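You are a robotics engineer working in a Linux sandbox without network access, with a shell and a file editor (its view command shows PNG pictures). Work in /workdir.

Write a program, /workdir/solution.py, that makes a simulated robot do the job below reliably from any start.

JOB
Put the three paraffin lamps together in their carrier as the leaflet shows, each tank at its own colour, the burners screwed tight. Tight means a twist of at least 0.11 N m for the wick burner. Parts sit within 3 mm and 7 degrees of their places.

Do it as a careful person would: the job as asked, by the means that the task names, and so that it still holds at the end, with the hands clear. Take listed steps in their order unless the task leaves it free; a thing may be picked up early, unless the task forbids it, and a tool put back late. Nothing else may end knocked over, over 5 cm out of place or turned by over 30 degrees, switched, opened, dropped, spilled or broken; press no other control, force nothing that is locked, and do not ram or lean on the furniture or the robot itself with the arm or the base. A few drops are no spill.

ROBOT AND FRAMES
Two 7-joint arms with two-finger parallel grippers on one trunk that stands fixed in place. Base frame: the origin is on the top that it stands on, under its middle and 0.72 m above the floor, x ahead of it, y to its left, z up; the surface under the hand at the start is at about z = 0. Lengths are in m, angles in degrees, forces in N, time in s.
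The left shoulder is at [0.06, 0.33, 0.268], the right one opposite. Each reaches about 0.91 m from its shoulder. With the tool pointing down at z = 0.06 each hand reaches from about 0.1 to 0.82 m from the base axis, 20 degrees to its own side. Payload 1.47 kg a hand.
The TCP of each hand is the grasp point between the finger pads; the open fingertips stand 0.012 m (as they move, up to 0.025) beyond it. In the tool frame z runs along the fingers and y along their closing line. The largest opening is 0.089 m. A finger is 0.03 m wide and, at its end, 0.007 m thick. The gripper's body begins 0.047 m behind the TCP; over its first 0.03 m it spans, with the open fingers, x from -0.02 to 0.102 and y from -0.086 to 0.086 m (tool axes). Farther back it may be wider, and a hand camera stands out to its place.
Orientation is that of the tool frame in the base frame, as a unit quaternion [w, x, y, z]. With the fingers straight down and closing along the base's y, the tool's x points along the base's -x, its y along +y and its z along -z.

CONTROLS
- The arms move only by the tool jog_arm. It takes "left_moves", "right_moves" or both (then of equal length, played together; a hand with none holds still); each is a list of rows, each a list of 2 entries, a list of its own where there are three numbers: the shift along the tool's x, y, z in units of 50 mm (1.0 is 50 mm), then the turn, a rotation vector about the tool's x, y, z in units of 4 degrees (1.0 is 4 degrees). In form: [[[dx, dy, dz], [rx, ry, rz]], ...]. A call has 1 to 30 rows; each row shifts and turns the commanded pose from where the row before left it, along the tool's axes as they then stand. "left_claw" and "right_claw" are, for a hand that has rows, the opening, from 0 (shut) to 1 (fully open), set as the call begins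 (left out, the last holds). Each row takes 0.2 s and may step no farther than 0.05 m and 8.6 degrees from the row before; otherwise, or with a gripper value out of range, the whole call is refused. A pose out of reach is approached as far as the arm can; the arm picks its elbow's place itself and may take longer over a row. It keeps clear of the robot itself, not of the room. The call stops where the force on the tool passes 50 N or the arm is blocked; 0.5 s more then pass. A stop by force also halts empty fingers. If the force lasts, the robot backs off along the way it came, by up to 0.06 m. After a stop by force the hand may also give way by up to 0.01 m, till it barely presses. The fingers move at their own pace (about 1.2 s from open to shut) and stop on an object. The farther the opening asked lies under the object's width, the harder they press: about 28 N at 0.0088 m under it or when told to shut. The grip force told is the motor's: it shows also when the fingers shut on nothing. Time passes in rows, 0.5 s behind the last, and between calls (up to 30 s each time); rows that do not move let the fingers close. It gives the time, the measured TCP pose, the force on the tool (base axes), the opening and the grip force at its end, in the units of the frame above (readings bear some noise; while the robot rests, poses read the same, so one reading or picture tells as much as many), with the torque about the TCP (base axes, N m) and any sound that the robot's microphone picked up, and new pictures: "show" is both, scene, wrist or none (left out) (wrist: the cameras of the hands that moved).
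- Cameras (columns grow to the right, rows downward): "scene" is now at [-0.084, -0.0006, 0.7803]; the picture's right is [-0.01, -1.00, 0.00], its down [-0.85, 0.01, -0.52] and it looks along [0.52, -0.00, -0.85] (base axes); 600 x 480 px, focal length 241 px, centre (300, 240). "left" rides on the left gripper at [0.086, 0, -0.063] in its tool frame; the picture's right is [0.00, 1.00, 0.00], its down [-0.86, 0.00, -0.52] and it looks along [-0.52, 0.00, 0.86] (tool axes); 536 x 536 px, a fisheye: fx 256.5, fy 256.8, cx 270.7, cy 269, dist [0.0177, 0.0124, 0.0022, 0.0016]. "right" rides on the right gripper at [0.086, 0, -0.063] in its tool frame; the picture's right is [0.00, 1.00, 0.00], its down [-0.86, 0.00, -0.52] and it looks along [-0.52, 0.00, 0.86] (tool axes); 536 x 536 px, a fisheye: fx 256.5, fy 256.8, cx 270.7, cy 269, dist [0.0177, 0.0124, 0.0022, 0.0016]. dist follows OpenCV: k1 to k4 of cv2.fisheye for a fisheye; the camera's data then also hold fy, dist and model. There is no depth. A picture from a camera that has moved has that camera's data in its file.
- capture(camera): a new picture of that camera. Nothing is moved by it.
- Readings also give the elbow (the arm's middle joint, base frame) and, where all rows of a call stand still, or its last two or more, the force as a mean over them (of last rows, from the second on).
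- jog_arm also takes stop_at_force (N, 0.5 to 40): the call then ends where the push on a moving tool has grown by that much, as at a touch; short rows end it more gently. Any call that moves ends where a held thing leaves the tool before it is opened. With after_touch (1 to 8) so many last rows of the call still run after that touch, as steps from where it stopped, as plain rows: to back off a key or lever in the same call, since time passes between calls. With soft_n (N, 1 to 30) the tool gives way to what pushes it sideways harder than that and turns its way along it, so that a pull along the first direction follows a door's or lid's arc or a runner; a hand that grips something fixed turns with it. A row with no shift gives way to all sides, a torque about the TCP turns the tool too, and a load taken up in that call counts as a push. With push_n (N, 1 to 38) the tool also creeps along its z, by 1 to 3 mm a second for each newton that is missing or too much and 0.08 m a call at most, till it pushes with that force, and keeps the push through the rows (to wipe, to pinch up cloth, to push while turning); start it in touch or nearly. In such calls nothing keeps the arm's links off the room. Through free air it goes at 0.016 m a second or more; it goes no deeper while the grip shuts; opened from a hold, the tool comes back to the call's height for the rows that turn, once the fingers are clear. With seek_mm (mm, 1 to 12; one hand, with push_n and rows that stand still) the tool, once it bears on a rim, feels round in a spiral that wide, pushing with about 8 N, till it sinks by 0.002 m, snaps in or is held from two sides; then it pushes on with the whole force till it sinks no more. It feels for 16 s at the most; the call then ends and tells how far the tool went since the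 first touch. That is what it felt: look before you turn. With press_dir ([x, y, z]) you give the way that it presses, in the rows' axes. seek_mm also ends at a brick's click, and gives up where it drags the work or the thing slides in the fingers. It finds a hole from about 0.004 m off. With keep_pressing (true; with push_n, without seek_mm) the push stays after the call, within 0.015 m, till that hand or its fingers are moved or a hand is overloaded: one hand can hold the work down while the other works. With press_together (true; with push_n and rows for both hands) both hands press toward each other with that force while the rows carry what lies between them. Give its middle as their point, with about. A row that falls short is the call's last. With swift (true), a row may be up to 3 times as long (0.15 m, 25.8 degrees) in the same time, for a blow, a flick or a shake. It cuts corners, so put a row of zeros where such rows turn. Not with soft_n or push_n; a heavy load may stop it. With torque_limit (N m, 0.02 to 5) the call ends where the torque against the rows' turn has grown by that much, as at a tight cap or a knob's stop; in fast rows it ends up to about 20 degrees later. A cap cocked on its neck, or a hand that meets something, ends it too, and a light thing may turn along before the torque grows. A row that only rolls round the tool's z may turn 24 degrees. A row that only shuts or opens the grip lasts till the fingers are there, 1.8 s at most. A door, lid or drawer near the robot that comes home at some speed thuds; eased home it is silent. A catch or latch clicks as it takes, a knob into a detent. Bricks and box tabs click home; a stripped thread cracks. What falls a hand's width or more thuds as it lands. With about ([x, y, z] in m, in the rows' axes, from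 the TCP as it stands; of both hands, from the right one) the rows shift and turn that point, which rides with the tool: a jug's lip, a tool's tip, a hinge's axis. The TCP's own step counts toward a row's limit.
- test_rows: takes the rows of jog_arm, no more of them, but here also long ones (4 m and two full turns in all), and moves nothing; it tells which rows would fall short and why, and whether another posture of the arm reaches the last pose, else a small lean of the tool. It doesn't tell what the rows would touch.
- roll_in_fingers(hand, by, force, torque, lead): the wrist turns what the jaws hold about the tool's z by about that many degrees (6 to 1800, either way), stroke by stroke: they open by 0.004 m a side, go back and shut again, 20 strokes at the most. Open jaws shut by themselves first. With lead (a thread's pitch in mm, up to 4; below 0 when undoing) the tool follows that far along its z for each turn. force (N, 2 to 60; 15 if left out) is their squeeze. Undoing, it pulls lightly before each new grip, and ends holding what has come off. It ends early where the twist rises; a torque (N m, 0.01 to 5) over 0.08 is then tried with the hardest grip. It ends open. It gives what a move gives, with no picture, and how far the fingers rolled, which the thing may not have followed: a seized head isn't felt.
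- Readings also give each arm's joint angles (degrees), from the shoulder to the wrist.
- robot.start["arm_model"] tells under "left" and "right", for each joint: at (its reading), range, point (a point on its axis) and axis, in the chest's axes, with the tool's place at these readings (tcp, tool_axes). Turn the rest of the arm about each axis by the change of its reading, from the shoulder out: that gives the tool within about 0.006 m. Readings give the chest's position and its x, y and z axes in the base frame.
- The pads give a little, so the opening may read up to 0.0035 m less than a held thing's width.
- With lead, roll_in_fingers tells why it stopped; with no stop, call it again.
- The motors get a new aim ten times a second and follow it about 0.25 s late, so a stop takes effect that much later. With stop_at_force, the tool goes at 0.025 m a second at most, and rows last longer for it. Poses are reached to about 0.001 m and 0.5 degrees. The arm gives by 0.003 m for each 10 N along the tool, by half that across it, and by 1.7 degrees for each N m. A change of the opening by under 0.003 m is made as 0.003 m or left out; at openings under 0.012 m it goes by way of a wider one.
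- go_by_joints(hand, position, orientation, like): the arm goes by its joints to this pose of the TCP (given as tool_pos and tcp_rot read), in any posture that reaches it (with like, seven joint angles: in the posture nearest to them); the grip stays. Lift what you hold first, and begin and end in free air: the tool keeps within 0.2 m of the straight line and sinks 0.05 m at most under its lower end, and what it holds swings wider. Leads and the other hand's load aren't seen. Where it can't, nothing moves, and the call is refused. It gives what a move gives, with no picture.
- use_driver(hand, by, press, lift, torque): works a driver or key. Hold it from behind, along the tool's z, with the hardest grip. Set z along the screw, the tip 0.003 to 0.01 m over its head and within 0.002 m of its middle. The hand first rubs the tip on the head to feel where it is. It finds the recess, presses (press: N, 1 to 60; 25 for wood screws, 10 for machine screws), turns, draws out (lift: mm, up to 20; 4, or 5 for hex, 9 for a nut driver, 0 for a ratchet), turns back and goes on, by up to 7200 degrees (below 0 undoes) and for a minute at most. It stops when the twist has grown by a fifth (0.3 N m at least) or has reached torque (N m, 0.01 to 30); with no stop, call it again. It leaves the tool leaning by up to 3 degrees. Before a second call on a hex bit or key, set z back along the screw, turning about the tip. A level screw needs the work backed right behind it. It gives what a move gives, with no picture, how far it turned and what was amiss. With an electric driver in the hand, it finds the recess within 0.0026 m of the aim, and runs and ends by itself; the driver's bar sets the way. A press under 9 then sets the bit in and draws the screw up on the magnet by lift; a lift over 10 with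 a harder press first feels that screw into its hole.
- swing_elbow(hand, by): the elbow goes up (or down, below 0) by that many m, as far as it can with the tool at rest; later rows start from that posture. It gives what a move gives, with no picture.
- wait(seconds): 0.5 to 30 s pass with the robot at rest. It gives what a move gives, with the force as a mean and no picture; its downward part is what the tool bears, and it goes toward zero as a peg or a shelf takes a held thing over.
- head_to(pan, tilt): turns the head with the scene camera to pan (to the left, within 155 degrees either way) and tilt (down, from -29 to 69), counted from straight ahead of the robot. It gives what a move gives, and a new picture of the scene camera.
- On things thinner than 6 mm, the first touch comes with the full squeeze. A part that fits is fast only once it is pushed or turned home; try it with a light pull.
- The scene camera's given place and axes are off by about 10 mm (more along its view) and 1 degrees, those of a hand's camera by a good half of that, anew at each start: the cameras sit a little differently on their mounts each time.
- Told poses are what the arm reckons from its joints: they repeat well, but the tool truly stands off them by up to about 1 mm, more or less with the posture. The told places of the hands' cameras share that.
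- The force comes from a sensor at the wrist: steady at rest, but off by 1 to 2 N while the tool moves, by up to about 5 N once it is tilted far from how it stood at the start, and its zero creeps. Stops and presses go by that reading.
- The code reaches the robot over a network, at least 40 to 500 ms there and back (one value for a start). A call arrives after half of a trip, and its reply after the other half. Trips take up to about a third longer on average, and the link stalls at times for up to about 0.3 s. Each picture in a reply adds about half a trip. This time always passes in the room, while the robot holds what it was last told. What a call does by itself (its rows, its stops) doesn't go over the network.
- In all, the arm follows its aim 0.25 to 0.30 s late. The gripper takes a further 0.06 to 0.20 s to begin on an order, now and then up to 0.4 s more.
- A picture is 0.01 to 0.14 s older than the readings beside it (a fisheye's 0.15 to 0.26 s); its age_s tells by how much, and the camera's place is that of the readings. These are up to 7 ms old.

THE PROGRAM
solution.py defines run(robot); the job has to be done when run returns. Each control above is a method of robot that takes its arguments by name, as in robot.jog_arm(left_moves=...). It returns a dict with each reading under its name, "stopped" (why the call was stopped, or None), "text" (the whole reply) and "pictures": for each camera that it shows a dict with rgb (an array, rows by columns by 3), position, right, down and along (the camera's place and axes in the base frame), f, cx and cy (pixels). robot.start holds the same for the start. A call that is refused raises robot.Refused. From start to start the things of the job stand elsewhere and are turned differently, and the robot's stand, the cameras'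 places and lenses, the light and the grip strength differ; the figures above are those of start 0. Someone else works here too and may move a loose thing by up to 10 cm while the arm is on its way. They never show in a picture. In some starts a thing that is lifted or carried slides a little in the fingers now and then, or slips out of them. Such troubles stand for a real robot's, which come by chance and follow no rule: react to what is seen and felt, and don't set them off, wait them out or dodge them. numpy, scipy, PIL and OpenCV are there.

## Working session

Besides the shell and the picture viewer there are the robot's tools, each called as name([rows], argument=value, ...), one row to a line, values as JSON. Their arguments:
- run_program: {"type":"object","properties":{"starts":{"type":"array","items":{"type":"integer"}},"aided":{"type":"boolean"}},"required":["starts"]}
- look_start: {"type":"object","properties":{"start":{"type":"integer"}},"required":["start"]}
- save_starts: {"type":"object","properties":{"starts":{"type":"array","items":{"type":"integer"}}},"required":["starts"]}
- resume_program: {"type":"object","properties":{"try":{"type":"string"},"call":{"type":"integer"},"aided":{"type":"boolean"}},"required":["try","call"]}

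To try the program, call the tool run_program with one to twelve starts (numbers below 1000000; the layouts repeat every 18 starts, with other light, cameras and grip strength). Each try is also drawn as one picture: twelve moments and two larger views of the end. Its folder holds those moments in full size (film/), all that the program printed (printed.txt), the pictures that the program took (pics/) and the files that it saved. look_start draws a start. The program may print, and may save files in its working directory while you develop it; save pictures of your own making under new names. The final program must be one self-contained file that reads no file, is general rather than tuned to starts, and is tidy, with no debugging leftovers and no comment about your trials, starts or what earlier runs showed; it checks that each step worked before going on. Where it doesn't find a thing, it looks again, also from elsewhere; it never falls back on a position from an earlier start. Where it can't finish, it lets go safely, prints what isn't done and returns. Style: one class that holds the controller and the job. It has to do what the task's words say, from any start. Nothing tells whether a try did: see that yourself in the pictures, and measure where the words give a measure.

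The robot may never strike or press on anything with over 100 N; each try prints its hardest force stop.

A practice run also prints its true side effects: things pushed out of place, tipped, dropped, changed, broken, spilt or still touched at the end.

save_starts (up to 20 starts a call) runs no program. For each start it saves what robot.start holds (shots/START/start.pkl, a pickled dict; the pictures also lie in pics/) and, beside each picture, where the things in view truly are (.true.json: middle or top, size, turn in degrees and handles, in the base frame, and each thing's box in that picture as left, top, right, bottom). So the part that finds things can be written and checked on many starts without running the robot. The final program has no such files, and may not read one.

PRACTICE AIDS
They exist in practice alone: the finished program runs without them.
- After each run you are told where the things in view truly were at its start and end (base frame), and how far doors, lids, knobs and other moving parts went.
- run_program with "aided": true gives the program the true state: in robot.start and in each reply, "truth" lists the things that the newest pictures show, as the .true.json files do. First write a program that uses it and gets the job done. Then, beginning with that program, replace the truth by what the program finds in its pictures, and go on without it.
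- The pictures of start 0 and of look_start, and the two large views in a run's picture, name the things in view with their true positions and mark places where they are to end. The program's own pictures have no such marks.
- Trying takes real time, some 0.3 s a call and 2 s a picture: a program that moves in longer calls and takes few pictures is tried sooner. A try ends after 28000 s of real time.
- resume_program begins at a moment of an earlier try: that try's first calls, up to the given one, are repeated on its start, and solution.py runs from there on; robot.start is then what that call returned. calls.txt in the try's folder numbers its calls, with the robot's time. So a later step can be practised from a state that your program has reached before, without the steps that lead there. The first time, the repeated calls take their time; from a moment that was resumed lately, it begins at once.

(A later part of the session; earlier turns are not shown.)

```bash
cd /workdir; cat src/e_job.py
```

```text
    # Looking around

    def look(self, hand, opening=None):
        """A view from where the hand is, once it has come to rest."""
        reply = self.set_opening(hand, 0 if self.held[hand] else opening, show="wrist")
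        view = self.make_view(hand, reply["pictures"][hand])
        if self.held[hand]:
            self.held[hand].pose = view.tool @ self.held[hand].grip
        return view

    def look_from(self, hand, poses, penalties=0.0, margin=0.012):
        """A list with the view from the most convenient of some tool poses, empty if none can be reached."""
        return [] if self.go_to_best(hand, poses, penalties, margin) is None else [self.look(hand)]

    def look_at(self, hand, point, away, eyes):
        """The same for a view of a point, from another side than the given eyes."""
        ways = [(yaw, pitch) for yaw in range(0, 360, 30) for pitch in (0, -20, 20)]
        poses = [shift(*point) @ turn("z", yaw) @ DOWNWARD @ turn("y", pitch) @ shift(-0.01, 0, -away) for yaw, pitch in ways]
        sights = [(pose @ self.mounts[hand])[:3, 3] - point for pose in poses]
        penalties = [abs(pitch) / 10 + sum(30 * np.exp(-(angle(sight, eye - point) / 22) ** 2) for eye in eyes)
                     for sight, (_, pitch) in zip(sights, ways)]
        return self.look_from(hand, poses, np.array(penalties))

    def overlook(self, hand, offset=0.0):
        """Views of the hand's side of the table from high up."""
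        side, views = 1 if hand == "left" else -1, []
        for x, y, yaw in ((0.02, 0.3, 90), (0.25, 0.38, 0), (0.1, 0.33, -90), (-0.02, 0.42, 180)):
            station = self.room.pose @ shift(x + offset, side * (y - offset), 0.29)
            views += self.look_from(hand, [station @ turn("z", side * yaw + more) @ DOWNWARD @ turn("y", pitch)
                                           for more in (0, -30, 30) for pitch in (0, 12)], margin=0.02)
        return views

    def locate_carrier(self, hand, views):
        """Find the carrier in these views, or else from high up."""
        for y in (0.0, 0.15, -0.15, 0.3, -0.3, None):
            pose = self.find_carrier(views)
            if pose is not None:
                return level(pose)
            if y is not None:
                views = self.look_from(hand, [shift(0.25, y, 0.33) @ turn("z", yaw) @ DOWNWARD for yaw in (0, 30, -30)])
        raise Stuck("the carrier can't be found")

    def calibrate(self, hand, views):
        """Look at the carrier's strips from all sides, and refine the camera's place with these and the given views."""
        close = []
        for yaws, back in (((0, 20, -20), (0.02, 0, 0.13)), ((90, 70, 110), (0, 0, 0.11)),
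                           ((180, 150, -150), (0.04, 0, 0.11)), ((-90, -70, -110), (0, 0, 0.11))):
            close += self.look_from(hand, [self.carrier.pose @ shift(-0.043, 0, 0.028) @ turn("z", yaw) @ DOWNWARD
                                           @ shift(*-np.array(back)) for yaw in yaws])
        self.carrier.pose = self.fit(self.carrier, self.carrier.pose, close + views, [10, 10, 0.01, 0.01, 0.01, 3],
                                     (30, 20, 12, 8, 5, 3, 2, 1, 1), calibrate=hand)
        for view in views:
            self.shade(view)
        return self.likeness(self.carrier, self.carrier.pose, close) > 0.55

    def survey(self):
        """Find the carrier, calibrate both cameras on it, and find what else is on the table."""
        views = [self.make_view(hand, self.robot.start["pictures"][hand]) for hand in HANDS]
        for hand in HANDS:
            if self.tool(hand)[2, 3] < 0.32:
                self.rise(hand, 0.33 - self.tool(hand)[2, 3])
        self.room.pose = self.carrier.pose = self.locate_carrier("left", views)
        leaflet = Record(kind="leaflet", pose=self.room.pose @ shift(0.133))
        self.things += [self.room, self.carrier, leaflet]
        too_near = -0.47 - (invert(self.room.pose) @ self.tool("right"))[1, 3]
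        if too_near > 0:
            self.glide("right", shift(*too_near * self.room.pose[:3, 1]) @ self.tool("right"))
        for hand in ("right", "left"):
            told = self.mounts[hand]
            for _ in range(3):
                views += self.overlook(hand)
                views += self.look_from(hand, [self.carrier.pose @ shift(-0.043, 0, 0.028) @ turn("z", yaw) @ DOWNWARD
                                               @ turn("y", 15) @ shift(-0.03, 0, -0.27) for yaw in (0, 20, -20)])
                if self.calibrate(hand, [view for view in views if view.hand == hand]):
                    break
                self.mounts[hand], views = told, [view for view in views if view.hand != hand]
                self.carrier.pose = self.locate_carrier(hand, [])
            else:
                raise Stuck(f"the {hand} camera can't be calibrated")
            if np.linalg.norm((self.carrier.pose - self.room.pose)[:3, 3]) < 0.03:
                self.room.pose, leaflet.pose = self.carrier.pose, self.carrier.pose @ shift(0.133)
        leaflet.pose = self.best_fit(leaflet, [leaflet.pose], views, [10, 10, 0.1, 0.1, 2, 3], 15)[1]
        for board, hand in ((self.rack, "left"), (self.rail, "right")):
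            for offset in (0.05, -0.1, None):
                if self.locate_board(board, views) or offset is None:
                    break
                views += self.overlook(hand, offset)
        self.things += [self.rack, self.rail, *self.slotted_reflectors()]
        self.take_stock(views)
        self.unexplored = False

    def missing(self):
        """How many parts of each kind have no known whereabouts."""
        counts = {kind: sum(p.kind == kind for p in self.places) - sum(t.kind == kind for t in self.things) for kind in LOOKS}
        return {kind: count for kind, count in counts.items() if count > 0}

    def take_stock(self, views):
        """Note where the boards stand now, and which of the missing parts the views show."""
        for board in (self.rack, self.rail):
            self.locate_board(board, views)
        for kind, count in self.missing().items():
            self.things += self.find_parts(kind, views, 3 + count)[:count]

    def forget(self, part):
        self.things = [thing for thing in self.things if thing is not part]

    def search(self, hand, around=None):
        """Look for the missing parts: around a point, in a seat below it, and then over the whole table."""
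        views, self.unexplored = [], True
        for _ in range(0 if around is None else 4):
            views += self.look_at(hand, np.r_[around[:2], 0.02], 0.2, [view.pose[:3, 3] for view in views])
            if len(views) > 1:
                self.take_stock(views)
            if not self.missing():
                break
        for place in self.places:
            if views and place.kind in self.missing() and self.base(place):
                if np.linalg.norm(self.seat(place)[:2, 3] - around[:2]) < 0.045:
                    self.things += self.find_in_seat(place, views)
        for looker, offset in itertools.product((hand, OTHER[hand]), (0.05, -0.1)):
            if self.missing():
                views = views[-4:] + self.overlook(looker, offset)
                self.take_stock(views)
        self.unexplored = False

    def loose_parts(self):
        taken = [place.part for place in self.places] + list(self.held.values())
        return [thing for thing in self.things if thing.kind in LOOKS and not any(thing is part for part in taken)]

    def has_gone(self, thing, view):
        pose = self.fit(thing, thing.pose, [view], [3, 3, 1, 2, 2, 3], (5, 3, 2))
        return self.likeness(thing, pose, [view], missed=0, granted=20) < 0.3

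    def inspect(self, part, views):
        """Measure a part in close views and check on its neighbours. What is no longer in its place is looked for.

        An upright reflector shows too little to be sure of, so it also counts as gone after two tries in vain.
        """
        spot, slotted = middle(part), part.kind == "reflector" and tilt(part.pose) < 10
        if slotted:
            self.identify_in_slot(part, views)
        else:
            self.identify(part, [part.pose, *resting_poses(part.kind, spot[:2], self.ground(spot))], views)
        there = part.likeness > 0.8 * LOOKS[part.kind].enough
        there = there and (part.tries < 3 if slotted else not self.has_gone(part, views[-1]))
        gone = [other for other in self.loose_parts() if other is not part and other.kind != "reflector"
                and np.linalg.norm(middle(other) - spot) < 0.17 and self.has_gone(other, views[-1])]
        for thing in gone + ([] if there else [part]):
            self.forget(thing)
            self.phantoms.append(thing)
        if gone or not there:
            self.search(views[-1].hand, middle(gone[0]) if there else spot)
        return there and not gone
```

```bash
cd /workdir; cat src/f_plan.py src/g_job.py
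```

```text
    # Seats

    def place(self, step, paint):
        return next(place for place in self.places if (place.step, place.paint) == (step, paint))

    def base(self, place):
        return self.carrier if place.step == "tank" else self.place("tank", place.paint).part

    def seat(self, place):
        return level(self.base(place).pose) @ shift(y=POCKETS[place.paint] * (place.step == "tank")) @ STEPS[place.step].seat

    def relocate(self, thing, pose):
        """Note a thing's new pose, and with it that of all that sits on it."""
        for place in self.places:
            if place.part and self.base(place) is thing:
                self.relocate(place.part, pose @ invert(thing.pose) @ place.part.pose)
        thing.pose = pose

    def measure_base(self, place, view):
        """Refine where the seat's base stands. Tells whether it is about where it was."""
        if self.has_gone(self.carrier, view):
            self.relocate(self.carrier, self.locate_carrier(view.hand, [view]))
            return False
        base = self.base(place)
        self.relocate(base, self.fit(base, base.pose, [view], [2, 2, 0.05, 0.01, 0.01, 1], (5, 3, 2, 1.5, 1, 1)))
        return True

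    # Planning

    def hands_for(self, part):
        """Both hands, the nearer one first unless only the other is at work."""
        leftward = middle(part)[1] - self.room.pose[1, 3] + 0.15 * (int(self.is_parked("right")) - int(self.is_parked("left")))
        return HANDS if leftward > 0 else HANDS[::-1]

    def rate_taking(self, hand, part, tools, width):
        """The postures in which to hover before taking a part at each of these tool poses, and the costs."""
        paths = [[tool @ shift(z=-HOVER), tool @ shift(z=-0.02), tool, shift(z=0.05) @ tool] for tool in tools]
        balls = np.vstack([gripper_balls(width + SPARE), gripper_balls(width)])
        postures, costs = self.rate(hand, paths, balls, self.surroundings(hand, [part]))
        for miss in self.misses:
            costs += 6 * np.exp(-np.sum(((np.array(tools) - miss) * [3, 3, 3, 30]) ** 2, (1, 2)))
        return postures[:, 0], costs

    def rate_setting(self, hand, part, grip, width, goals, entry):
        """The same for setting a held part down at each goal and each of its spins, with the tool poses."""
        tools = [goal @ spin @ grip for goal in goals for spin in spins(part.kind)]
        balls = np.vstack([gripper_balls(width + SPARE), gripper_balls(width)])
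        paths = [[shift(z=entry + 0.02) @ tool, shift(z=0.003 * (tilt(goals[0]) > 45)) @ tool] for tool in tools]
        postures, costs = self.rate(hand, paths, balls, self.surroundings(hand, [part]), 0.0005)
        return postures[:, 0], costs, tools

    def stopovers(self, hand, part, lean):
        """Resting poses with this lean, on the bare table near a part, from which the hand can take it more easily."""
        spots = FLOOR_PLAN[::14, ::14].reshape(-1, 2)
        over = np.c_[spots, np.full(len(spots), 0.065)]
        room, reach = distance(over, self.solids([part, self.room])), np.linalg.norm(spots - self.arms[hand].points[1, :2], axis=1)
        costs = np.linalg.norm(spots - middle(part)[:2], axis=1) + 2 * np.abs(reach - 0.38) - 6 * room
        inside = np.all([self.on_table(over + edge) for edge in 0.08 * np.r_[np.eye(3), -np.eye(3)]], 0)
        goals = [pose for i in [i for i in np.argsort(costs) if room[i] > 0.066 and inside[i]][:6]
                 for pose in resting_poses(part.kind, spots[i], 0) if abs(tilt(pose) - lean) < 1]
        pitch, chosen = max(lean - 40, 0), []
        for way in HOLDS[family(part.kind)]:
            if goals and way.pitches[0] >= 0:
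                options = [grip for signed in {pitch, -pitch} for bite in way.bites[:2]
                           for grip in grips(part.kind, way, signed, bite)[::3]]
                costs = self.rate_taking(hand, part, [goal @ grip for goal in goals for grip in options], way.width)[1]
                costs = costs.reshape(len(goals), -1).min(1)
                chosen += [goals[i] for i in np.argsort(costs)[:4] if np.isfinite(costs[i])]
        return chosen

    def plan_with(self, hand, part, goals, final, steepest=180):
        """The cheapest way for a hand to take a part so that it can be set at one of the goals.

        An upright part is held deep between the fingers and, where it goes straight to its seat, in their middle.
        """
        step, best, lying = STEPS[family(part.kind)], Record(cost=np.inf), tilt(part.pose) > 30
        choices = [(abs(pitch) / 12 + way.cost + (2.5 if lying else 7) * (bite != BITES[0])
                    + 3 * (part.kind == "burner" and bool(pitch or bite[1])), way, pitch, bite)
                   for way in HOLDS[family(part.kind)] for pitch in range(-140, 141, 10) for bite in way.bites
                   if abs(pitch) <= min(way.pitches[not final], steepest)
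                   and (lying or bite == way.bites[0] or bite[0] == way.bites[0][0] and not final)]
        for penalty, way, pitch, bite in sorted(choices, key=lambda choice: choice[0]):
            if best.cost < penalty + 4.5 or not goals:
                break
            options = grips(part.kind, way, pitch, bite)
            postures, costs = self.rate_taking(hand, part, [part.pose @ grip for grip in options], way.width)
            for i in np.argsort(costs)[:1 if step.spins > 2 else 2]:
                if penalty + costs[i] + 1 < best.cost:
                    cost = penalty + costs[i] + self.rate_setting(hand, part, options[i], way.width, goals, step.entry)[1].min()
                    if cost < best.cost:
                        best = Record(cost=cost, hand=hand, grip=options[i], way=way, pitch=pitch, goals=goals, final=final,
                                      posture=postures[i], hover=part.pose @ options[i] @ shift(z=-HOVER))
        return best

    def plan(self, part, place, hands):
        """How to take a part to its seat or, where that can't be done in one go, to a stopover. None if there is no way."""
        leans = [lean for lean in LOOKS[part.kind].tilts[:2] if lean or part.kind != "burner"]
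        for lean in [None] * (place is not None) + leans:
            best = Record(cost=np.inf)
            for hand in hands:
                if best.cost > 11:
                    goals = [self.seat(place)] if lean is None else self.stopovers(hand, part, lean)
                    plan = self.plan_with(hand, part, goals, lean is None)
                    plan.cost += 3 * (hand != hands[0])
                    best = min(best, plan, key=lambda plan: plan.cost)
            if np.isfinite(best.cost):
                return best
        return None

    def plan_push(self, hand, part):
        """The cheapest stroke of a hand's shut fingers that shoves a part toward free table."""
        centre, others, paths, penalties = middle(part), self.solids([part, self.room]), [], []
        height = max(centre[2] - 0.004, corners(part)[:, 2].min() + 0.003)
        for yaw in range(0, 360, 20):
            frame = shift(*centre[:2], height) @ turn("z", yaw)
            track = apply(frame, [(x, 0, 0.01) for x in (0, 0.015, 0.03, 0.045, 0.06)])
            room, behind = distance(track, others), apply(invert(frame), corners(part))[:, 0].min() - 0.012
            if room.min() > min(room[0] - 0.003, 0.03) and self.on_table(apply(frame, [0.13, 0, 0])):
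                for back, aside, roll in itertools.product((0, 25), (0, -30, 30), (90, -90)):
                    tool = (frame @ shift(behind, 0, 0.007 * bool(aside)) @ turn("y", -back) @ turn("x", aside)
                            @ turn("z", roll) @ DOWNWARD @ shift(z=-fingertip(0)))
                    paths.append([tool @ shift(z=-HOVER), tool, shift(*0.06 * frame[:3, 0]) @ tool])
                    penalties.append((back + abs(aside)) / 20 - 100 * room[-1])
        if not paths:
            return Record(cost=np.inf)
        postures, costs = self.rate(hand, paths, gripper_balls(0), self.surroundings(hand, [part]))
        best = np.argmin(costs + penalties)
        return Record(cost=costs[best] + penalties[best], hand=hand, posture=postures[best, 0], path=paths[best])

    # Handling

    def push_aside(self, part):
        """Shove a part that can't be taken as it lies, and find it again."""
        in_holder = tilt(part.pose) < 30 and (part.kind in ("burner", "reflector") or part.pose[2, 3] > 0.012)
        plan = min((self.plan_push(hand, part) for hand in HANDS), key=lambda plan: plan.cost)
        if in_holder or not (np.isfinite(plan.cost) and self.park(OTHER[plan.hand])):
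            return
        self.set_opening(plan.hand, 0)
        if self.travel(plan.hand, plan.posture):
            if self.glide(plan.hand, *plan.path[:2], stop_at_force=6):
                self.glide(plan.hand, plan.path[2], stop_at_force=6)
            self.glide(plan.hand, self.tool(plan.hand) @ shift(z=-HOVER))
            self.forget(part)
            self.search(plan.hand, middle(part) + (plan.path[2] - plan.path[1])[:3, 3])

    def approach(self, part, place):
        """Measure a part from two sides and bring an open hand over it. Gives the plan for it, or None."""
        hands, views = self.hands_for(part), []
        plan, target = self.plan(part, place, hands), np.r_[middle(part)[:2], corners(part)[:, 2].max()]
        if plan is None:
            for _ in range(2):
                views += self.look_at(hands[0], target, 0.12, [view.pose[:3, 3] for view in views])
            if views and not self.inspect(part, views):
                return None
            plan = self.plan(part, place, hands)
        if plan is None or part.tries > 4 and tilt(part.pose) > 30:
            near = [other for other in self.loose_parts() if other is not part and other.kind != "reflector"
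                    and np.linalg.norm((middle(other) - target)[:2]) < 0.07]
            if near and place and part.tries % 2:
                return self.install(near[part.tries // 2 % len(near)], None)
            return self.push_aside(part)
        hand = plan.hand
        if not self.park(OTHER[hand]):
            return None
        views = self.look_at(hand, target, 0.07, [(plan.hover @ self.mounts[hand])[:3, 3]])
        for _ in range(3):
            if not self.travel(hand, plan.posture):
                self.misses.append(part.pose @ plan.grip)
                return None
            views.append(self.look(hand, plan.way.width + SPARE))
            plan = self.inspect(part, views) and self.plan(part, place, (hand,))
            if not plan:
                return None
            if (np.abs(plan.posture - self.joints(hand)).max() < 0.5 and abs(self.opening(hand) - plan.way.width - SPARE) < 0.004
                    and np.linalg.norm((plan.hover - self.tool(hand))[:3, 3]) < 0.015):
                return plan
        return None

    def grasp(self, part, plan):
        """Go down on a part and shut the fingers. If they don't find it, they open and come back."""
        hand, width, goal = plan.hand, plan.way.width, part.pose @ plan.grip
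        self.glide(hand, goal @ shift(z=0.01 - HOVER), shift(z=-plan.way.press) @ goal, stop_at_force=8)
        if np.linalg.norm((self.tool(hand) - goal)[:3, 3]) < 0.003 + plan.way.press:
            self.set_opening(hand, 0)
            if abs(self.opening(hand) - width) < min(0.004, 0.5 * width):
                miss = invert(self.tool(hand)) @ goal
                pitch = Rotation.from_matrix(miss[:3, :3]).as_rotvec()[1]
                part.grip = nudge([miss[0, 3], 0, miss[2, 3], 0, pitch, 0]) @ invert(plan.grip)
                part.width, self.held[hand] = self.opening(hand), part
                return True
            self.set_opening(hand, width + SPARE)
        self.glide(hand, plan.hover)
        self.misses.append(goal)
        return False

    def is_holding(self, hand):
        """Whether the part is still between the fingers. A stop may have halted them, so then they are told again to shut."""
        if self.reading["stopped"]:
            self.set_opening(hand, 0)
        return self.opening(hand) > 0.5 * self.held[hand].width

    def has_lost(self, hand):
        """Whether the part has left the fingers. If so, it is looked for."""
        if self.is_holding(hand):
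            return False
        self.forget(self.held[hand])
        self.held[hand] = None
        self.set_opening(hand, 0.06)
        self.search(hand, self.tool(hand)[:3, 3])
        return True

    def release(self, hand):
        """Open the fingers and go straight up."""
        part, self.held[hand] = self.held[hand], None
        part.pose = self.tool(hand) @ part.grip
        if self.opening(hand) < part.width + 0.006:
            self.set_opening(hand, part.width + SPARE)
        self.rise(hand, HOVER)

    def carry(self, hand, goals, entry):
        """Take the held part to hover over one of the goals. Gives the goal that it hovers over, or None."""
        part = self.held[hand]
        foot = (self.tool(hand) @ part.grip)[2, 3]
        self.rise(hand, max(0.05, goals[0][2, 3] + entry + 0.025 - foot))
        postures, costs, tools = self.rate_setting(hand, part, invert(part.grip), part.width, goals, entry)
        for i in np.argsort(costs)[:4]:
            if self.is_holding(hand) and np.isfinite(costs[i]) and self.travel(hand, postures[i]):
                return tools[i] @ part.grip
        return None

    def measure_held(self, view):
        """Refine how the part sits in the fingers, where it may have slid or, less often, swung."""
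        part, pivot = self.held[view.hand], view.tool @ shift(z=0.015)
        if part.width > 0.005:
            slid = self.fit(part, part.pose, [view], [3, 0.3, 3, 0.05, 0.4, 0.3], (7, 5, 3, 2, 1.5, 1), pivot)
            swung = [self.fit(part, pivot @ turn("y", pitch) @ invert(pivot) @ part.pose, [view], [3, 0.3, 3, 2, 6, 2],
                              (7, 5, 3, 2, 1.5, 1), pivot) for pitch in (-20, -10, 0, 10, 20)]
            fits = [(self.likeness(part, pose, [view]) - 0.12 * (pose is not slid), pose) for pose in (slid, *swung)]
            likeness, pose = max(fits, key=lambda fit: fit[0])
            if likeness > 0.15:
                part.pose, part.grip = pose, invert(view.tool) @ pose

    def lower(self, hand, goal, entry, push):
        """Let the held part slowly down until it touches. Gives how far it then stands above the goal, or None."""
        part = self.held[hand]
        tool = goal @ invert(part.grip)
        self.glide(hand, shift(z=entry + 0.007) @ tool)
        if self.glide(hand, shift(z=entry + 0.005) @ tool, shift(z=-0.008) @ tool, step=0.0013, stop_at_force=push):
            return None
        return (self.tool(hand) @ part.grip)[2, 3] - goal[2, 3]

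    def insert(self, hand, place, spin):
        """Set the held part into its seat. Whenever it lands on the rim, look again and aim a step farther along a spiral.

        The spiral is longest along the camera's line of sight, in which a picture tells least.
        """
        step, part = STEPS[place.step], self.held[hand]
        for _ in range(6):
            view = self.look(hand)
            if not (self.is_holding(hand) and self.measure_base(place, view)):
                return False
            self.measure_held(view)
            if tilt(part.pose) > 8:
                return False
            aside = math.sqrt(place.bumps % 18) * turn("z", 137.5 * place.bumps)[:2, 0] * [0.0015, 0.0005]
            gap = self.lower(hand, shift(*level(view.tool)[:2, :2] @ aside) @ self.seat(place) @ spin, step.entry, step.push)
            if gap is not None and gap < step.slack:
                place.bumps = 0
                return self.is_holding(hand)
            place.bumps += 1
            self.rise(hand, self.seat(place)[2, 3] + step.entry + 0.015 - (self.tool(hand) @ part.grip)[2, 3])
        return False

    def screw(self, hand, place):
        """Turn the held burner until it is tight. If it binds too early it isn't on its thread, and is turned back."""
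        for _ in range(4):
            reply = self.command("roll_in_fingers", hand=hand, by=1500, force=20, torque=TIGHTENING, lead=2.0)
            place.turned += reply["fingers rolled"]
            if "rose to the torque" in reply["text"]:
                if place.turned > THREAD_DEGREES:
                    return True
                self.command("roll_in_fingers", hand=hand, by=-place.turned - 90, force=20, lead=-2.0)
                place.turned = 0.0
        return False

    def is_seated(self, place, part, view):
        """Whether a part that has been let go sits in its seat. It is measured anew if it doesn't seem to."""
        seat = self.seat(place)
        spin = max(spins(part.kind), key=lambda spin: (seat @ spin)[:3, 0] @ part.pose[:3, 0])
        part.pose = self.fit(part, seat @ spin, [view], [1.5, 1.5, 0.3, 0.5, 0.5, 1], (4, 3, 2, 1.5, 1))
        if is_at(part, seat) and not self.has_gone(part, view):
            return True
        views = [view] + self.look_at(view.hand, middle(part), 0.1, [view.pose[:3, 3]])
        return self.inspect(part, views) and self.measure_base(place, views[-1]) and is_at(part, self.seat(place))

    def finish(self, hand, place):
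        """Let go of a part that has gone into its seat. A burner is screwed down first if the hand is square over it."""
        part, seat = self.held[hand], self.seat(place)
        if part.kind == "burner":
            over = invert(seat) @ self.tool(hand)
            square = np.linalg.norm(over[:2, 3]) < 0.002 and over[2, 3] < 0.066 and angle(over[:3, 2], -UP) < 2
            place.done = square and self.screw(hand, place)
        self.release(hand)
        if part.kind in ("burner", "reflector"):
            place.part, part.pose = part, seat
            place.done = place.done or part.kind == "reflector"
        elif self.is_seated(place, part, self.look(hand)):
            place.part, place.done = part, True

    def put_down(self, hand, goals):
        """Set the held part down at one of the goals, or else right below the hand."""
        part = self.held[hand]
        goal = self.carry(hand, goals, 0.03) if goals else None
        if self.has_lost(hand):
            return
        self.measure_held(self.look(hand))
        if goal is None:
            goal = shift(z=self.ground(middle(part)) - corners(part)[:, 2].min()) @ part.pose
        self.lower(hand, goal, 0.03 if part.kind in ("burner", "reflector") else 0.005, 4)
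        self.release(hand)

    # The job

    def install(self, part, place):
        """One try at bringing a part into its place, or at least nearer to that. Without a place it is set aside."""
        plan = self.approach(part, place)
        if plan is None or not self.grasp(part, plan):
            return
        hand, origin = plan.hand, part.pose
        if not plan.final:
            return self.put_down(hand, plan.goals)
        for _ in range(3):
            goal = self.carry(hand, [self.seat(place)], STEPS[place.step].entry)
            if goal is not None and self.insert(hand, place, invert(self.seat(place)) @ goal):
                return self.finish(hand, place)
            if self.has_lost(hand):
                return
        self.put_down(hand, [origin])

    def retake(self, place):
        """Take a seated part again from above: a burner to screw it down, a reflector by its top to set it upright.

        If the fingers keep missing it, it counts as loose again.
        """
        part, is_burner = place.part, place.step == "burner"
        place.retakes += 1
        part.pose = self.seat(place) @ shift(z=0.003 if is_burner else 0.018)
        for hand in self.hands_for(part):
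            plan = self.plan_with(hand, part, [part.pose], True, 0 if is_burner else 20)
            if np.isfinite(plan.cost) and self.park(OTHER[hand]) and self.travel(hand, plan.posture):
                view = self.look(hand, plan.way.width + SPARE * (1 if is_burner else 2.3))
                if self.measure_base(place, view) and self.grasp(part, plan):
                    if not is_burner:
                        self.lower(hand, part.pose, -0.003, STEPS[place.step].push)
                    self.finish(hand, place)
                elif place.retakes > 1:
                    place.part, part.pose = None, self.seat(place)
                return

    def review_reflectors(self):
        """Look down on each reflector. One that has tipped is to be set upright, for which its chimney has to come off."""
        for place in sorted(self.places, key=lambda place: place.retakes):
            if place.step == "reflector" and place.retakes < RETAKES:
                eye, hand = self.seat(place) @ shift(z=0.25), self.hands_for(place.part)[0]
                poses = [eye @ turn("z", yaw) @ DOWNWARD @ turn("y", pitch) @ shift(*-self.mounts[hand][:3, 3])
                         for yaw in range(0, 360, 30) for pitch in (0, 20)]
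                for view in self.look_from(hand, poses):
                    if self.measure_base(place, view) and not self.stands_upright(self.seat(place), view):
                        place.done = False
                        self.take_off(self.place("chimney", place.paint))

    def take_off(self, place):
        """Set a seated part aside."""
        part, place.part, place.done = place.part, None, False
        for _ in range(3):
            if any(part is other for other in self.loose_parts()) and is_at(part, self.seat(place), 0.01):
                self.install(part, None)

    def do_step(self, step):
        """Fill the three places of a step."""
        for _ in range(18):
            places = [place for place in self.places if place.step == step and not place.done]
            pairs = [(part, place) for part in self.loose_parts() for place in places if place.kind == part.kind]
            seated = [place for place in places if place.part]
            if not places:
                return
            if seated and seated[0].retakes < RETAKES:
                self.retake(seated[0])
            elif seated:
                seated[0].done = step == "reflector"
            elif pairs:
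                part, place = min(pairs, key=lambda pair: self.urgency(*pair))
                part.tries += 1
                self.install(part, place)
            else:
                self.search("left" if step in ("tank", "burner") else "right")
                if all(family(part.kind) != step for part in self.loose_parts()):
                    raise Stuck(f"a {step} can't be found")
        if any(place.step == step and not place.done for place in self.places):
            raise Stuck(f"a {step} can't be put in")

    def urgency(self, part, place):
        """A rank for taking this part to this place next, the lowest first: tall parts, and places far from the parts."""
        if is_at(part, self.seat(place), 0.01, 20):
            return part.tries - 3
        leftward = middle(part)[1] - self.room.pose[1, 3]
        return part.tries + np.sign(leftward) * POCKETS[place.paint] - corners(part)[:, 2].max() + 0.1 * abs(leftward)

    def undone(self):
        return [place for place in self.places if not place.done]

    def run(self):
        try:
            self.survey()
            while self.undone():
                step = self.undone()[0].step
                self.do_step(step)
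                if step in ("reflector", "chimney"):
                    self.review_reflectors()
        except (Stuck, self.robot.Refused) as problem:
            print("Giving up:", problem)
        for hand in HANDS:
            with contextlib.suppress(self.robot.Refused):
                if self.held[hand]:
                    self.put_down(hand, [])
                self.park(hand)
        left = [f"{place.step} of the {place.paint} lamp" for place in self.undone()]
        print("Not done: " + ", ".join(left) if left else "The three lamps are put together.")
```

```bash
cd /workdir; cat src/c_motion.py
```

```text
class LampJob:
    """The controller and the job."""

    def __init__(self, robot):
        self.robot = robot
        self.reading = robot.start
        self.random = np.random.default_rng(0)
        self.arms = {hand: self.build_arm(hand) for hand in HANDS}
        self.things = [Record(kind="stand", pose=np.eye(4))]
        self.room, self.carrier, self.rack, self.rail = (Record(kind=kind, pose=None)
                                                         for kind in ("room", "carrier", "rack", "rail"))
        self.places = [Record(step=step, paint=paint, kind=f"{paint} tank" if step == "tank" else step,
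                              part=None, done=False, bumps=0, retakes=0, turned=0.0) for step in STEPS for paint in PAINTS]
        self.unexplored = True
        self.misses, self.phantoms = [], []
        self.held = {hand: None for hand in HANDS}
        self.mounts = {hand: self.told_mount(hand) for hand in HANDS}
        self.casts = {hand: [] for hand in HANDS}

    # Readings and commands

    def command(self, name, **arguments):
        self.reading = getattr(self.robot, name)(**arguments)
        return self.reading

    def tool(self, hand):
        w, x, y, z = self.reading[hand + "_tcp_rot"]
        return nudge(np.r_[self.reading[hand + "_tool_pos"], Rotation.from_quat([x, y, z, w]).as_rotvec()])

    def joints(self, hand):
        return np.radians(self.reading[hand + "_joint angles"])

    def opening(self, hand):
        return float(np.clip(self.reading[hand + "_gripper_width"], 0, FULL_OPENING))

    def set_opening(self, hand, opening, **options):
        """Stand still while the fingers go to an opening, or stay as they are for None."""
        if opening is not None:
            options[hand + "_claw"] = float(np.clip(opening / FULL_OPENING, 0, 1))
        return self.command("jog_arm", **{hand + "_moves": [[[0, 0, 0], [0, 0, 0]]]}, **options)

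    def glide(self, hand, *goals, step=0.025, **options):
        """Move the tool along straight lines through some poses. Tells whether it got there without being stopped."""
        poses = [self.tool(hand)]
        for start, goal in zip(poses + list(goals), goals):
            way = invert(start) @ goal
            swing = np.degrees(Rotation.from_matrix(way[:3, :3]).magnitude())
            most = 31 - len(poses) if goal is goals[-1] else 10
            count = min(int(max(np.linalg.norm(way[:3, 3]) / step, swing / 6)) + 1, most)
            poses += [blend(start, goal, (i + 1) / count) for i in range(count)]
        steps = [invert(a) @ b for a, b in zip(poses, poses[1:])]
        rows = [[(s[:3, 3] / 0.05).tolist(), (Rotation.from_matrix(s[:3, :3]).as_rotvec(degrees=True) / 4).tolist()]
                for s in steps]
        return not self.command("jog_arm", **{hand + "_moves": rows}, **options)["stopped"]

    def rise(self, hand, by):
        return self.glide(hand, shift(z=by) @ self.tool(hand))

    # Kinematics

    def build_arm(self, hand):
        """Joint twists, balls that fill the links, and a table of postures to start searches from."""
        model, chest = self.robot.start["arm_model"][hand], np.array(self.robot.start["chest position"])
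        points, axes = np.array(model["point"]) + chest, unit(np.array(model["axis"], float))
        twists = np.zeros((7, 4, 4))
        twists[:, :3, :3] = np.cross(np.eye(3), axes[:, None])
        twists[:, :3, 3] = -np.cross(axes, points)
        tool = shift(*(np.array(model["tcp"]) + chest))
        tool[:3, :3] = Rotation.from_matrix(np.array(model["tool_axes"]).T).as_matrix()
        shoulder, elbow, wrist, flange = points[[1, 3, 4, 6]]
        upper, fore = unit(points[2] - shoulder), axes[4] * np.sign((wrist - elbow) @ axes[4])
        a, b, c = axes[[1, 3, 5]] * np.array([[1], [-1], [-1]]) * (1 if hand == "right" else -1)
        bend = wrist - 0.3425 * fore
        spine = [(shoulder * [1, 1, 0], 0, 0), (shoulder, 0, 0.05), (shoulder + 0.065 * a, 1, 0.052),
                 (shoulder + 0.06 * a + 0.118 * upper, 2, 0.052), (shoulder + 0.11 * upper - 0.005 * a, 2, 0.052),
                 (shoulder + 0.21 * upper, 2, 0.046),
                 (0.4 * elbow + 0.6 * (shoulder + 0.255 * upper) - 0.014 * b, 3, 0.046),
                 (elbow - 0.017 * b, 3, 0.046), (elbow + 0.068 * b, 3, 0.045), (bend + 0.098 * fore + 0.062 * b, 4, 0.043),
                 (bend + 0.09 * fore, 4, 0.045), (bend + 0.185 * fore, 4, 0.042),
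                 (wrist + 0.05 * c - 0.085 * fore, 5, 0.033), (wrist + 0.048 * c, 5, 0.039), (wrist - 0.022 * c, 5, 0.042),
                 (flange - 0.1 * tool[:3, 2] - 0.006 * c, 6, 0.047), (flange, 6, 0.042)]
        balls = np.array([(*point, 1, radius + 0.005, link) for (p, _, _), (q, link, radius) in zip(spine, spine[1:])
                          for point in np.linspace(q, p, int(np.linalg.norm(q - p) / 0.045) + 1, endpoint=False)])
        arm = Record(at=np.radians(model["at"]), limits=np.radians(model["range"]).T, points=points, axes=axes,
                     twists=twists, tool=tool, balls=balls[:, :4], radii=balls[:, 4], link=balls[:, 5].astype(int))
        seeds = self.random.normal([0, -0.2, 0, 2.1, 0, 1.3, 0], [1.2, 0.7, 0.7, 0.6, 0.9, 0.7, 0], (40000, 7))
        arm.seeds = seeds[np.all((seeds > arm.limits[0]) & (seeds < arm.limits[1]), 1)]
        arm.seed_tools = self.links(arm, arm.seeds)[:, 7] @ tool
        arm.seed_tree = cKDTree(np.c_[arm.seed_tools[:, :3, 3], 0.25 * arm.seed_tools[:, :3, 2]])
        return arm

    @staticmethod
    def links(arm, postures):
        """How each link has moved from the model's posture, for a batch of postures."""
        frames = np.tile(np.eye(4), (len(postures), 8, 1, 1))
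        for j, twist in enumerate(arm.twists):
            a = (postures[:, j] - arm.at[j])[:, None, None]
            frames[:, j + 1] = frames[:, j] @ (np.eye(4) + np.sin(a) * twist + (1 - np.cos(a)) * (twist @ twist))
        return frames

    def solve(self, arm, goals, postures, rounds=14):
        """Damped inverse kinematics for a batch. Gives the postures and which of them reach their goals."""
        for _ in range(rounds):
            frames = self.links(arm, postures)
            tools = frames[:, 7] @ arm.tool
            axes = np.einsum("njab,jb->nja", frames[:, :7, :3, :3], arm.axes)
            points = np.einsum("njab,jb->nja", frames[:, :7, :3, :3], arm.points) + frames[:, :7, :3, 3]
            twist = np.cross(tools[:, :3, :3], goals[:, :3, :3], axis=1).sum(2) / 2
            error = np.c_[goals[:, :3, 3] - tools[:, :3, 3], 0.3 * twist]
            jacobian = np.concatenate([np.cross(axes, tools[:, None, :3, 3] - points), 0.3 * axes], 2)
            normal = jacobian.transpose(0, 2, 1) @ jacobian + 2e-4 * np.eye(6)
            step = (jacobian @ np.linalg.solve(normal, error[..., None]))[..., 0]
            step *= 0.4 / np.maximum(np.abs(step).max(1, keepdims=True), 0.4)
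            postures = np.clip(postures + step, arm.limits[0] + 0.03, arm.limits[1] - 0.03)
        return postures, np.abs(tools - goals).max((1, 2)) < 5e-4

    def seeds(self, hand, goals, count):
        arm = self.arms[hand]
        index = arm.seed_tree.query(np.c_[goals[:, :3, 3], 0.25 * goals[:, :3, 2]], count - 1)[1]
        present = np.broadcast_to(self.joints(hand), (len(goals), 1, 7))
        postures = np.concatenate([arm.seeds[index], present], 1)
        tools = (self.links(arm, postures.reshape(-1, 7))[:, 7] @ arm.tool).reshape(len(goals), count, 4, 4)
        along = np.einsum("ksab,ka->ksb", tools[..., :3, :2], goals[:, :3, 0])
        roll = np.arctan2(along[..., 1], along[..., 0]) * np.sign(arm.axes[6] @ arm.tool[:3, 2])
        postures[..., 6] = (postures[..., 6] + roll + np.pi) % (2 * np.pi) - np.pi
        return postures.reshape(-1, 7)

    # Keeping clear

    def solids(self, without=()):
        """Everything on and around the table that isn't in a hand."""
        loose = [t for t in self.things if not any(t is u for u in (*without, *self.held.values()))]
        unknown = [box((-1, 1), (-1, 1), (0, 0.095))] if self.unexplored else []
        return [solid for thing in loose for solid in placed(thing.pose, SHAPES[thing.kind])] + unknown

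    def surroundings(self, hand, without=(), parked=True):
        """What a hand has to keep clear of: the things, and the other arm as it stands or will stand when parked."""
        other = OTHER[hand]
        balls = self.robot_balls(other, np.r_[PARKED, self.joints(other)[6]] if parked else self.joints(other))
        return Record(solids=self.solids(without), balls=balls[balls[:, 3] > 0.01] + [0, 0, 0, 0.015])

    def hand_balls(self, hand, opening=None):
        """Balls that fill the gripper and what it holds, in the tool frame."""
        balls = gripper_balls(self.opening(hand) if opening is None else opening)
        part = self.held[hand]
        if part is None:
            return balls
        load = [(*apply(part.grip @ s.pose, point), s.half.min()) for s in SHAPES[part.kind]
                for point in np.array(np.meshgrid(*[np.unique([h, 0, -h]) for h in s.half - s.half.min()])).reshape(3, -1).T]
        return np.vstack([balls, load])

    def robot_balls(self, hand, posture):
        """Balls that fill an arm and its gripper, in the base frame."""
        arm, balls = self.arms[hand], gripper_balls(self.opening(hand))
        frames = self.links(arm, posture[None])[0]
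        tool = self.tool(hand) if np.array_equal(posture, self.joints(hand)) else frames[7] @ arm.tool
        return np.vstack([np.c_[np.einsum("mab,mb->ma", frames[arm.link, :3], arm.balls), arm.radii],
                          np.c_[apply(tool, balls[:, :3]), balls[:, 3]]])

    @staticmethod
    def room_at(centres, around, limit):
        """Free space around points, not told beyond the limit."""
        room, flat = distance(centres, around.solids, limit), centres.reshape(-1, 3).T.copy()
        outside = np.linalg.norm(around.balls[:, :3] - np.clip(around.balls[:, :3], flat.min(1), flat.max(1)), axis=1)
        for ball in around.balls[outside < around.balls[:, 3] + limit]:
            room = np.minimum(room, np.linalg.norm(flat - ball[:3, None], axis=0).reshape(room.shape) - ball[3])
        return room

    def hand_gaps(self, tools, balls, around):
        """Free space around each ball of the hand, for a batch of tool poses."""
        return self.room_at(balls[:, :3] @ tools[:, :3, :3].transpose(0, 2, 1) + tools[:, None, :3, 3], around, 0.07) - balls[:, 3]

    def arm_gaps(self, arm, frames, around):
        """Free space around the moving links, toward the room, the other arm and the arm's own trunk."""
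        centres = np.einsum("nmab,mb->nma", frames[:, arm.link, :3], arm.balls)
        moving, inner, outer = arm.link > 0, arm.link <= 2, arm.link >= 5
        elbow_play = 0.015 * np.isin(arm.link, (3, 4))
        gaps = self.room_at(centres[:, moving], around, 0.14) - (arm.radii + elbow_play)[moving]
        bulk = gripper_balls(FULL_OPENING)
        bulk = bulk[bulk[:, 3] > 0.01]
        tools = frames[:, 7] @ arm.tool
        ends = np.concatenate([centres[:, outer], bulk[:, :3] @ tools[:, :3, :3].transpose(0, 2, 1) + tools[:, None, :3, 3]], 1)
        own = (np.linalg.norm(ends[:, :, None] - centres[:, None, inner], axis=3) - arm.radii[inner]).min(2)
        return np.c_[gaps, own - np.r_[arm.radii[outer], bulk[:, 3] + 0.02]]

    def rate(self, hand, paths, balls, around, margin=0.001, tries=14):
        """Best postures for each candidate path of tool poses, and its cost (infinite where it can't be done)."""
        arm, paths = self.arms[hand], np.array(paths)
        count, length = paths.shape[:2]
        if count > 100:
            halves = [self.rate(hand, half, balls, around, margin, tries) for half in np.array_split(paths, 2)]
            return [np.concatenate(results) for results in zip(*halves)]
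        best, costs, free = np.zeros((count, length, 7)), np.full(count, np.inf), np.arange(count)
        for tested in (balls[balls[:, 3] > 0.01], balls):
            gaps = self.hand_gaps(paths[free].reshape(-1, 4, 4), tested, around).reshape(len(free), -1)
            free, gaps = free[gaps.min(1) > margin], gaps[gaps.min(1) > margin]
            if len(free) == 0:
                return best, costs
        closeness = np.exp(-gaps / np.tile(0.002 + 0.3 * balls[:, 3], length))
        costs[free] = 3 * closeness.max(1) + 0.2 * closeness.sum(1) / length
        postures, chain, strain = self.seeds(hand, paths[free, 0], tries), [], 0
        for i in range(length):
            postures, reached = self.solve(arm, np.repeat(paths[free, i], tries, 0), postures, 8 if i else 16)
            room = self.arm_gaps(arm, self.links(arm, postures), around).min(1)
            slack = np.minimum(postures - arm.limits[0], arm.limits[1] - postures)
            here = (6 * np.exp(-np.maximum(room, 0) / 0.015) + 4 * np.exp(-slack / 0.08).sum(1)
                    + 0.3 * postures[:, 2] ** 2 + 0.1 * postures[:, 4] ** 2 + 2 * np.exp(-(postures[:, 5] / 0.3) ** 2))
            strain = np.maximum(strain, np.where(reached & (room > 0.004) & (slack.min(1) > 0.05), here, np.inf))
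            chain.append(postures)
        strain = strain + 0.12 * np.abs(chain[0] - self.joints(hand)) @ [2, 2, 2, 2, 2, 2, 1]
        pick = np.arange(len(free)) * tries + strain.reshape(-1, tries).argmin(1)
        best[free], costs[free] = np.stack(chain, 1)[pick], costs[free] + strain[pick]
        return best, costs

    def route(self, hand, goal, samples, margin):
        """Postures that lead to the goal posture by straight moves of the joints, or None."""
        arm, around, balls = self.arms[hand], self.surroundings(hand, parked=False), self.hand_balls(hand)
        start = self.joints(hand)

        def gaps(postures):
            frames = self.links(arm, postures)
            tools = frames[:, 7] @ arm.tool
            return np.c_[self.hand_gaps(tools, balls, around), self.arm_gaps(arm, frames, around)], tools

        end_gaps, ends = gaps(np.array([start, goal]))
        steepest = angle(ends[:, :3, 2], -UP).max() + (15 if self.held[hand] else 60)

        def is_free(a, b):
            postures = np.linspace(a, b, int(np.abs(b - a).max() / 0.03) + 2)
            room, tools = gaps(postures)
            away = np.abs(postures[:, None] - [start, goal]).max(2)[..., None]
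            needed = np.minimum(margin, (end_gaps - 0.002 + 0.02 * away).min(1))
            return np.all(room > needed) and angle(tools[:, :3, 2], -UP).max() < steepest

        if is_free(start, goal):
            return [goal]
        shares = np.r_[0, 1, 0, 1, self.random.uniform(0, 1, samples)]
        spread = np.r_[0, 0, 0, 0, self.random.uniform(0, 0.12, samples)]
        lifts = np.r_[0.06, 0.06, 0.15, 0.15, self.random.uniform(0.03, 0.3, samples)]
        seeds = start + shares[:, None] * (goal - start) + 5 * spread[:, None] * self.random.normal(size=(len(shares), 7))
        goals = self.links(arm, seeds)[:, 7] @ arm.tool
        for pose, share, wide, lift in zip(goals, shares, spread, lifts):
            line = blend(ends[0], ends[1], share)
            axis = np.cross(pose[:3, 2], line[:3, 2])
            pose[:] = nudge(np.r_[0, 0, 0, unit(axis) * np.radians(angle(pose[:3, 2], line[:3, 2]))]) @ pose
            pose[:3, 3] = line[:3, 3] + lift * UP + wide * self.random.normal(size=3) * [1, 1, 0]
        postures, reached = self.solve(arm, goals, seeds)
        nodes = np.vstack([start, goal, postures[reached & (gaps(postures)[0].min(1) > 0.01)]])
        lengths = np.linalg.norm((nodes[:, None] - nodes) * [1, 1, 1, 1, 0.7, 0.7, 0.3], axis=2) + 0.3
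        cleared = {(0, 1): False}
        for _ in range(4 * samples):
            for (i, j), free in cleared.items():
                if not free:
                    lengths[i, j] = lengths[j, i] = 0
            before, way = dijkstra(lengths, indices=1, return_predecessors=True)[1], [0]
            while before[way[-1]] >= 0:
                way.append(before[way[-1]])
            if len(way) == 1:
                break
            for edge in (tuple(sorted(pair)) for pair in zip(way, way[1:])):
                if edge not in cleared:
                    cleared[edge] = is_free(*nodes[list(edge)])
                if not cleared[edge]:
                    break
            else:
                return list(nodes[way[1:]])
        return None

    def travel(self, hand, goal):
        """Go to a posture through free air, in hops short enough to stay on the checked way."""
        arm, finer = self.arms[hand], 1
        for samples, margin in ((30, 0.018), (100, 0.018), (100, 0.012), (200, 0.008)):
            way = self.route(hand, goal, samples, margin)
            if way is None:
                continue
            try:
                for a, b in zip([self.joints(hand)] + way, way):
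                    hops = finer * (int(np.max(np.abs(b - a) / [1, 0.8, 1, 0.8, 1.2, 1, 2.6])) + 1)
                    for posture in np.linspace(a, b, hops + 1)[1:]:
                        pose = self.links(arm, posture[None])[0, 7] @ arm.tool
                        x, y, z, w = Rotation.from_matrix(pose[:3, :3]).as_quat().tolist()
                        if self.command("go_by_joints", hand=hand, position=pose[:3, 3].tolist(), orientation=[w, x, y, z],
                                        like=np.degrees(posture).tolist())["stopped"]:
                            return False
                return True
            except self.robot.Refused:
                finer *= 2
                self.rise(hand, 0.02)
        return False

    def go_to_best(self, hand, poses, penalties=0.0, margin=0.012):
        """Go to the most convenient of several tool poses. Gives its index, or None."""
        self.park(OTHER[hand])
        postures, costs = self.rate(hand, [[pose] for pose in poses], self.hand_balls(hand), self.surroundings(hand), margin)
        costs = costs + penalties
        for i in np.argsort(costs)[:4]:
            if np.isfinite(costs[i]) and self.travel(hand, postures[i, 0]):
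                return i
        return None

    def park(self, hand):
        """Raise an arm out of the other's way, with its shoulder turned to the back."""
        return self.is_parked(hand) or self.travel(hand, np.r_[PARKED, self.joints(hand)[6]])

    def is_parked(self, hand):
        return np.abs(PARKED - self.joints(hand)[:6])[[1, 3, 5]].max() < 0.05
```

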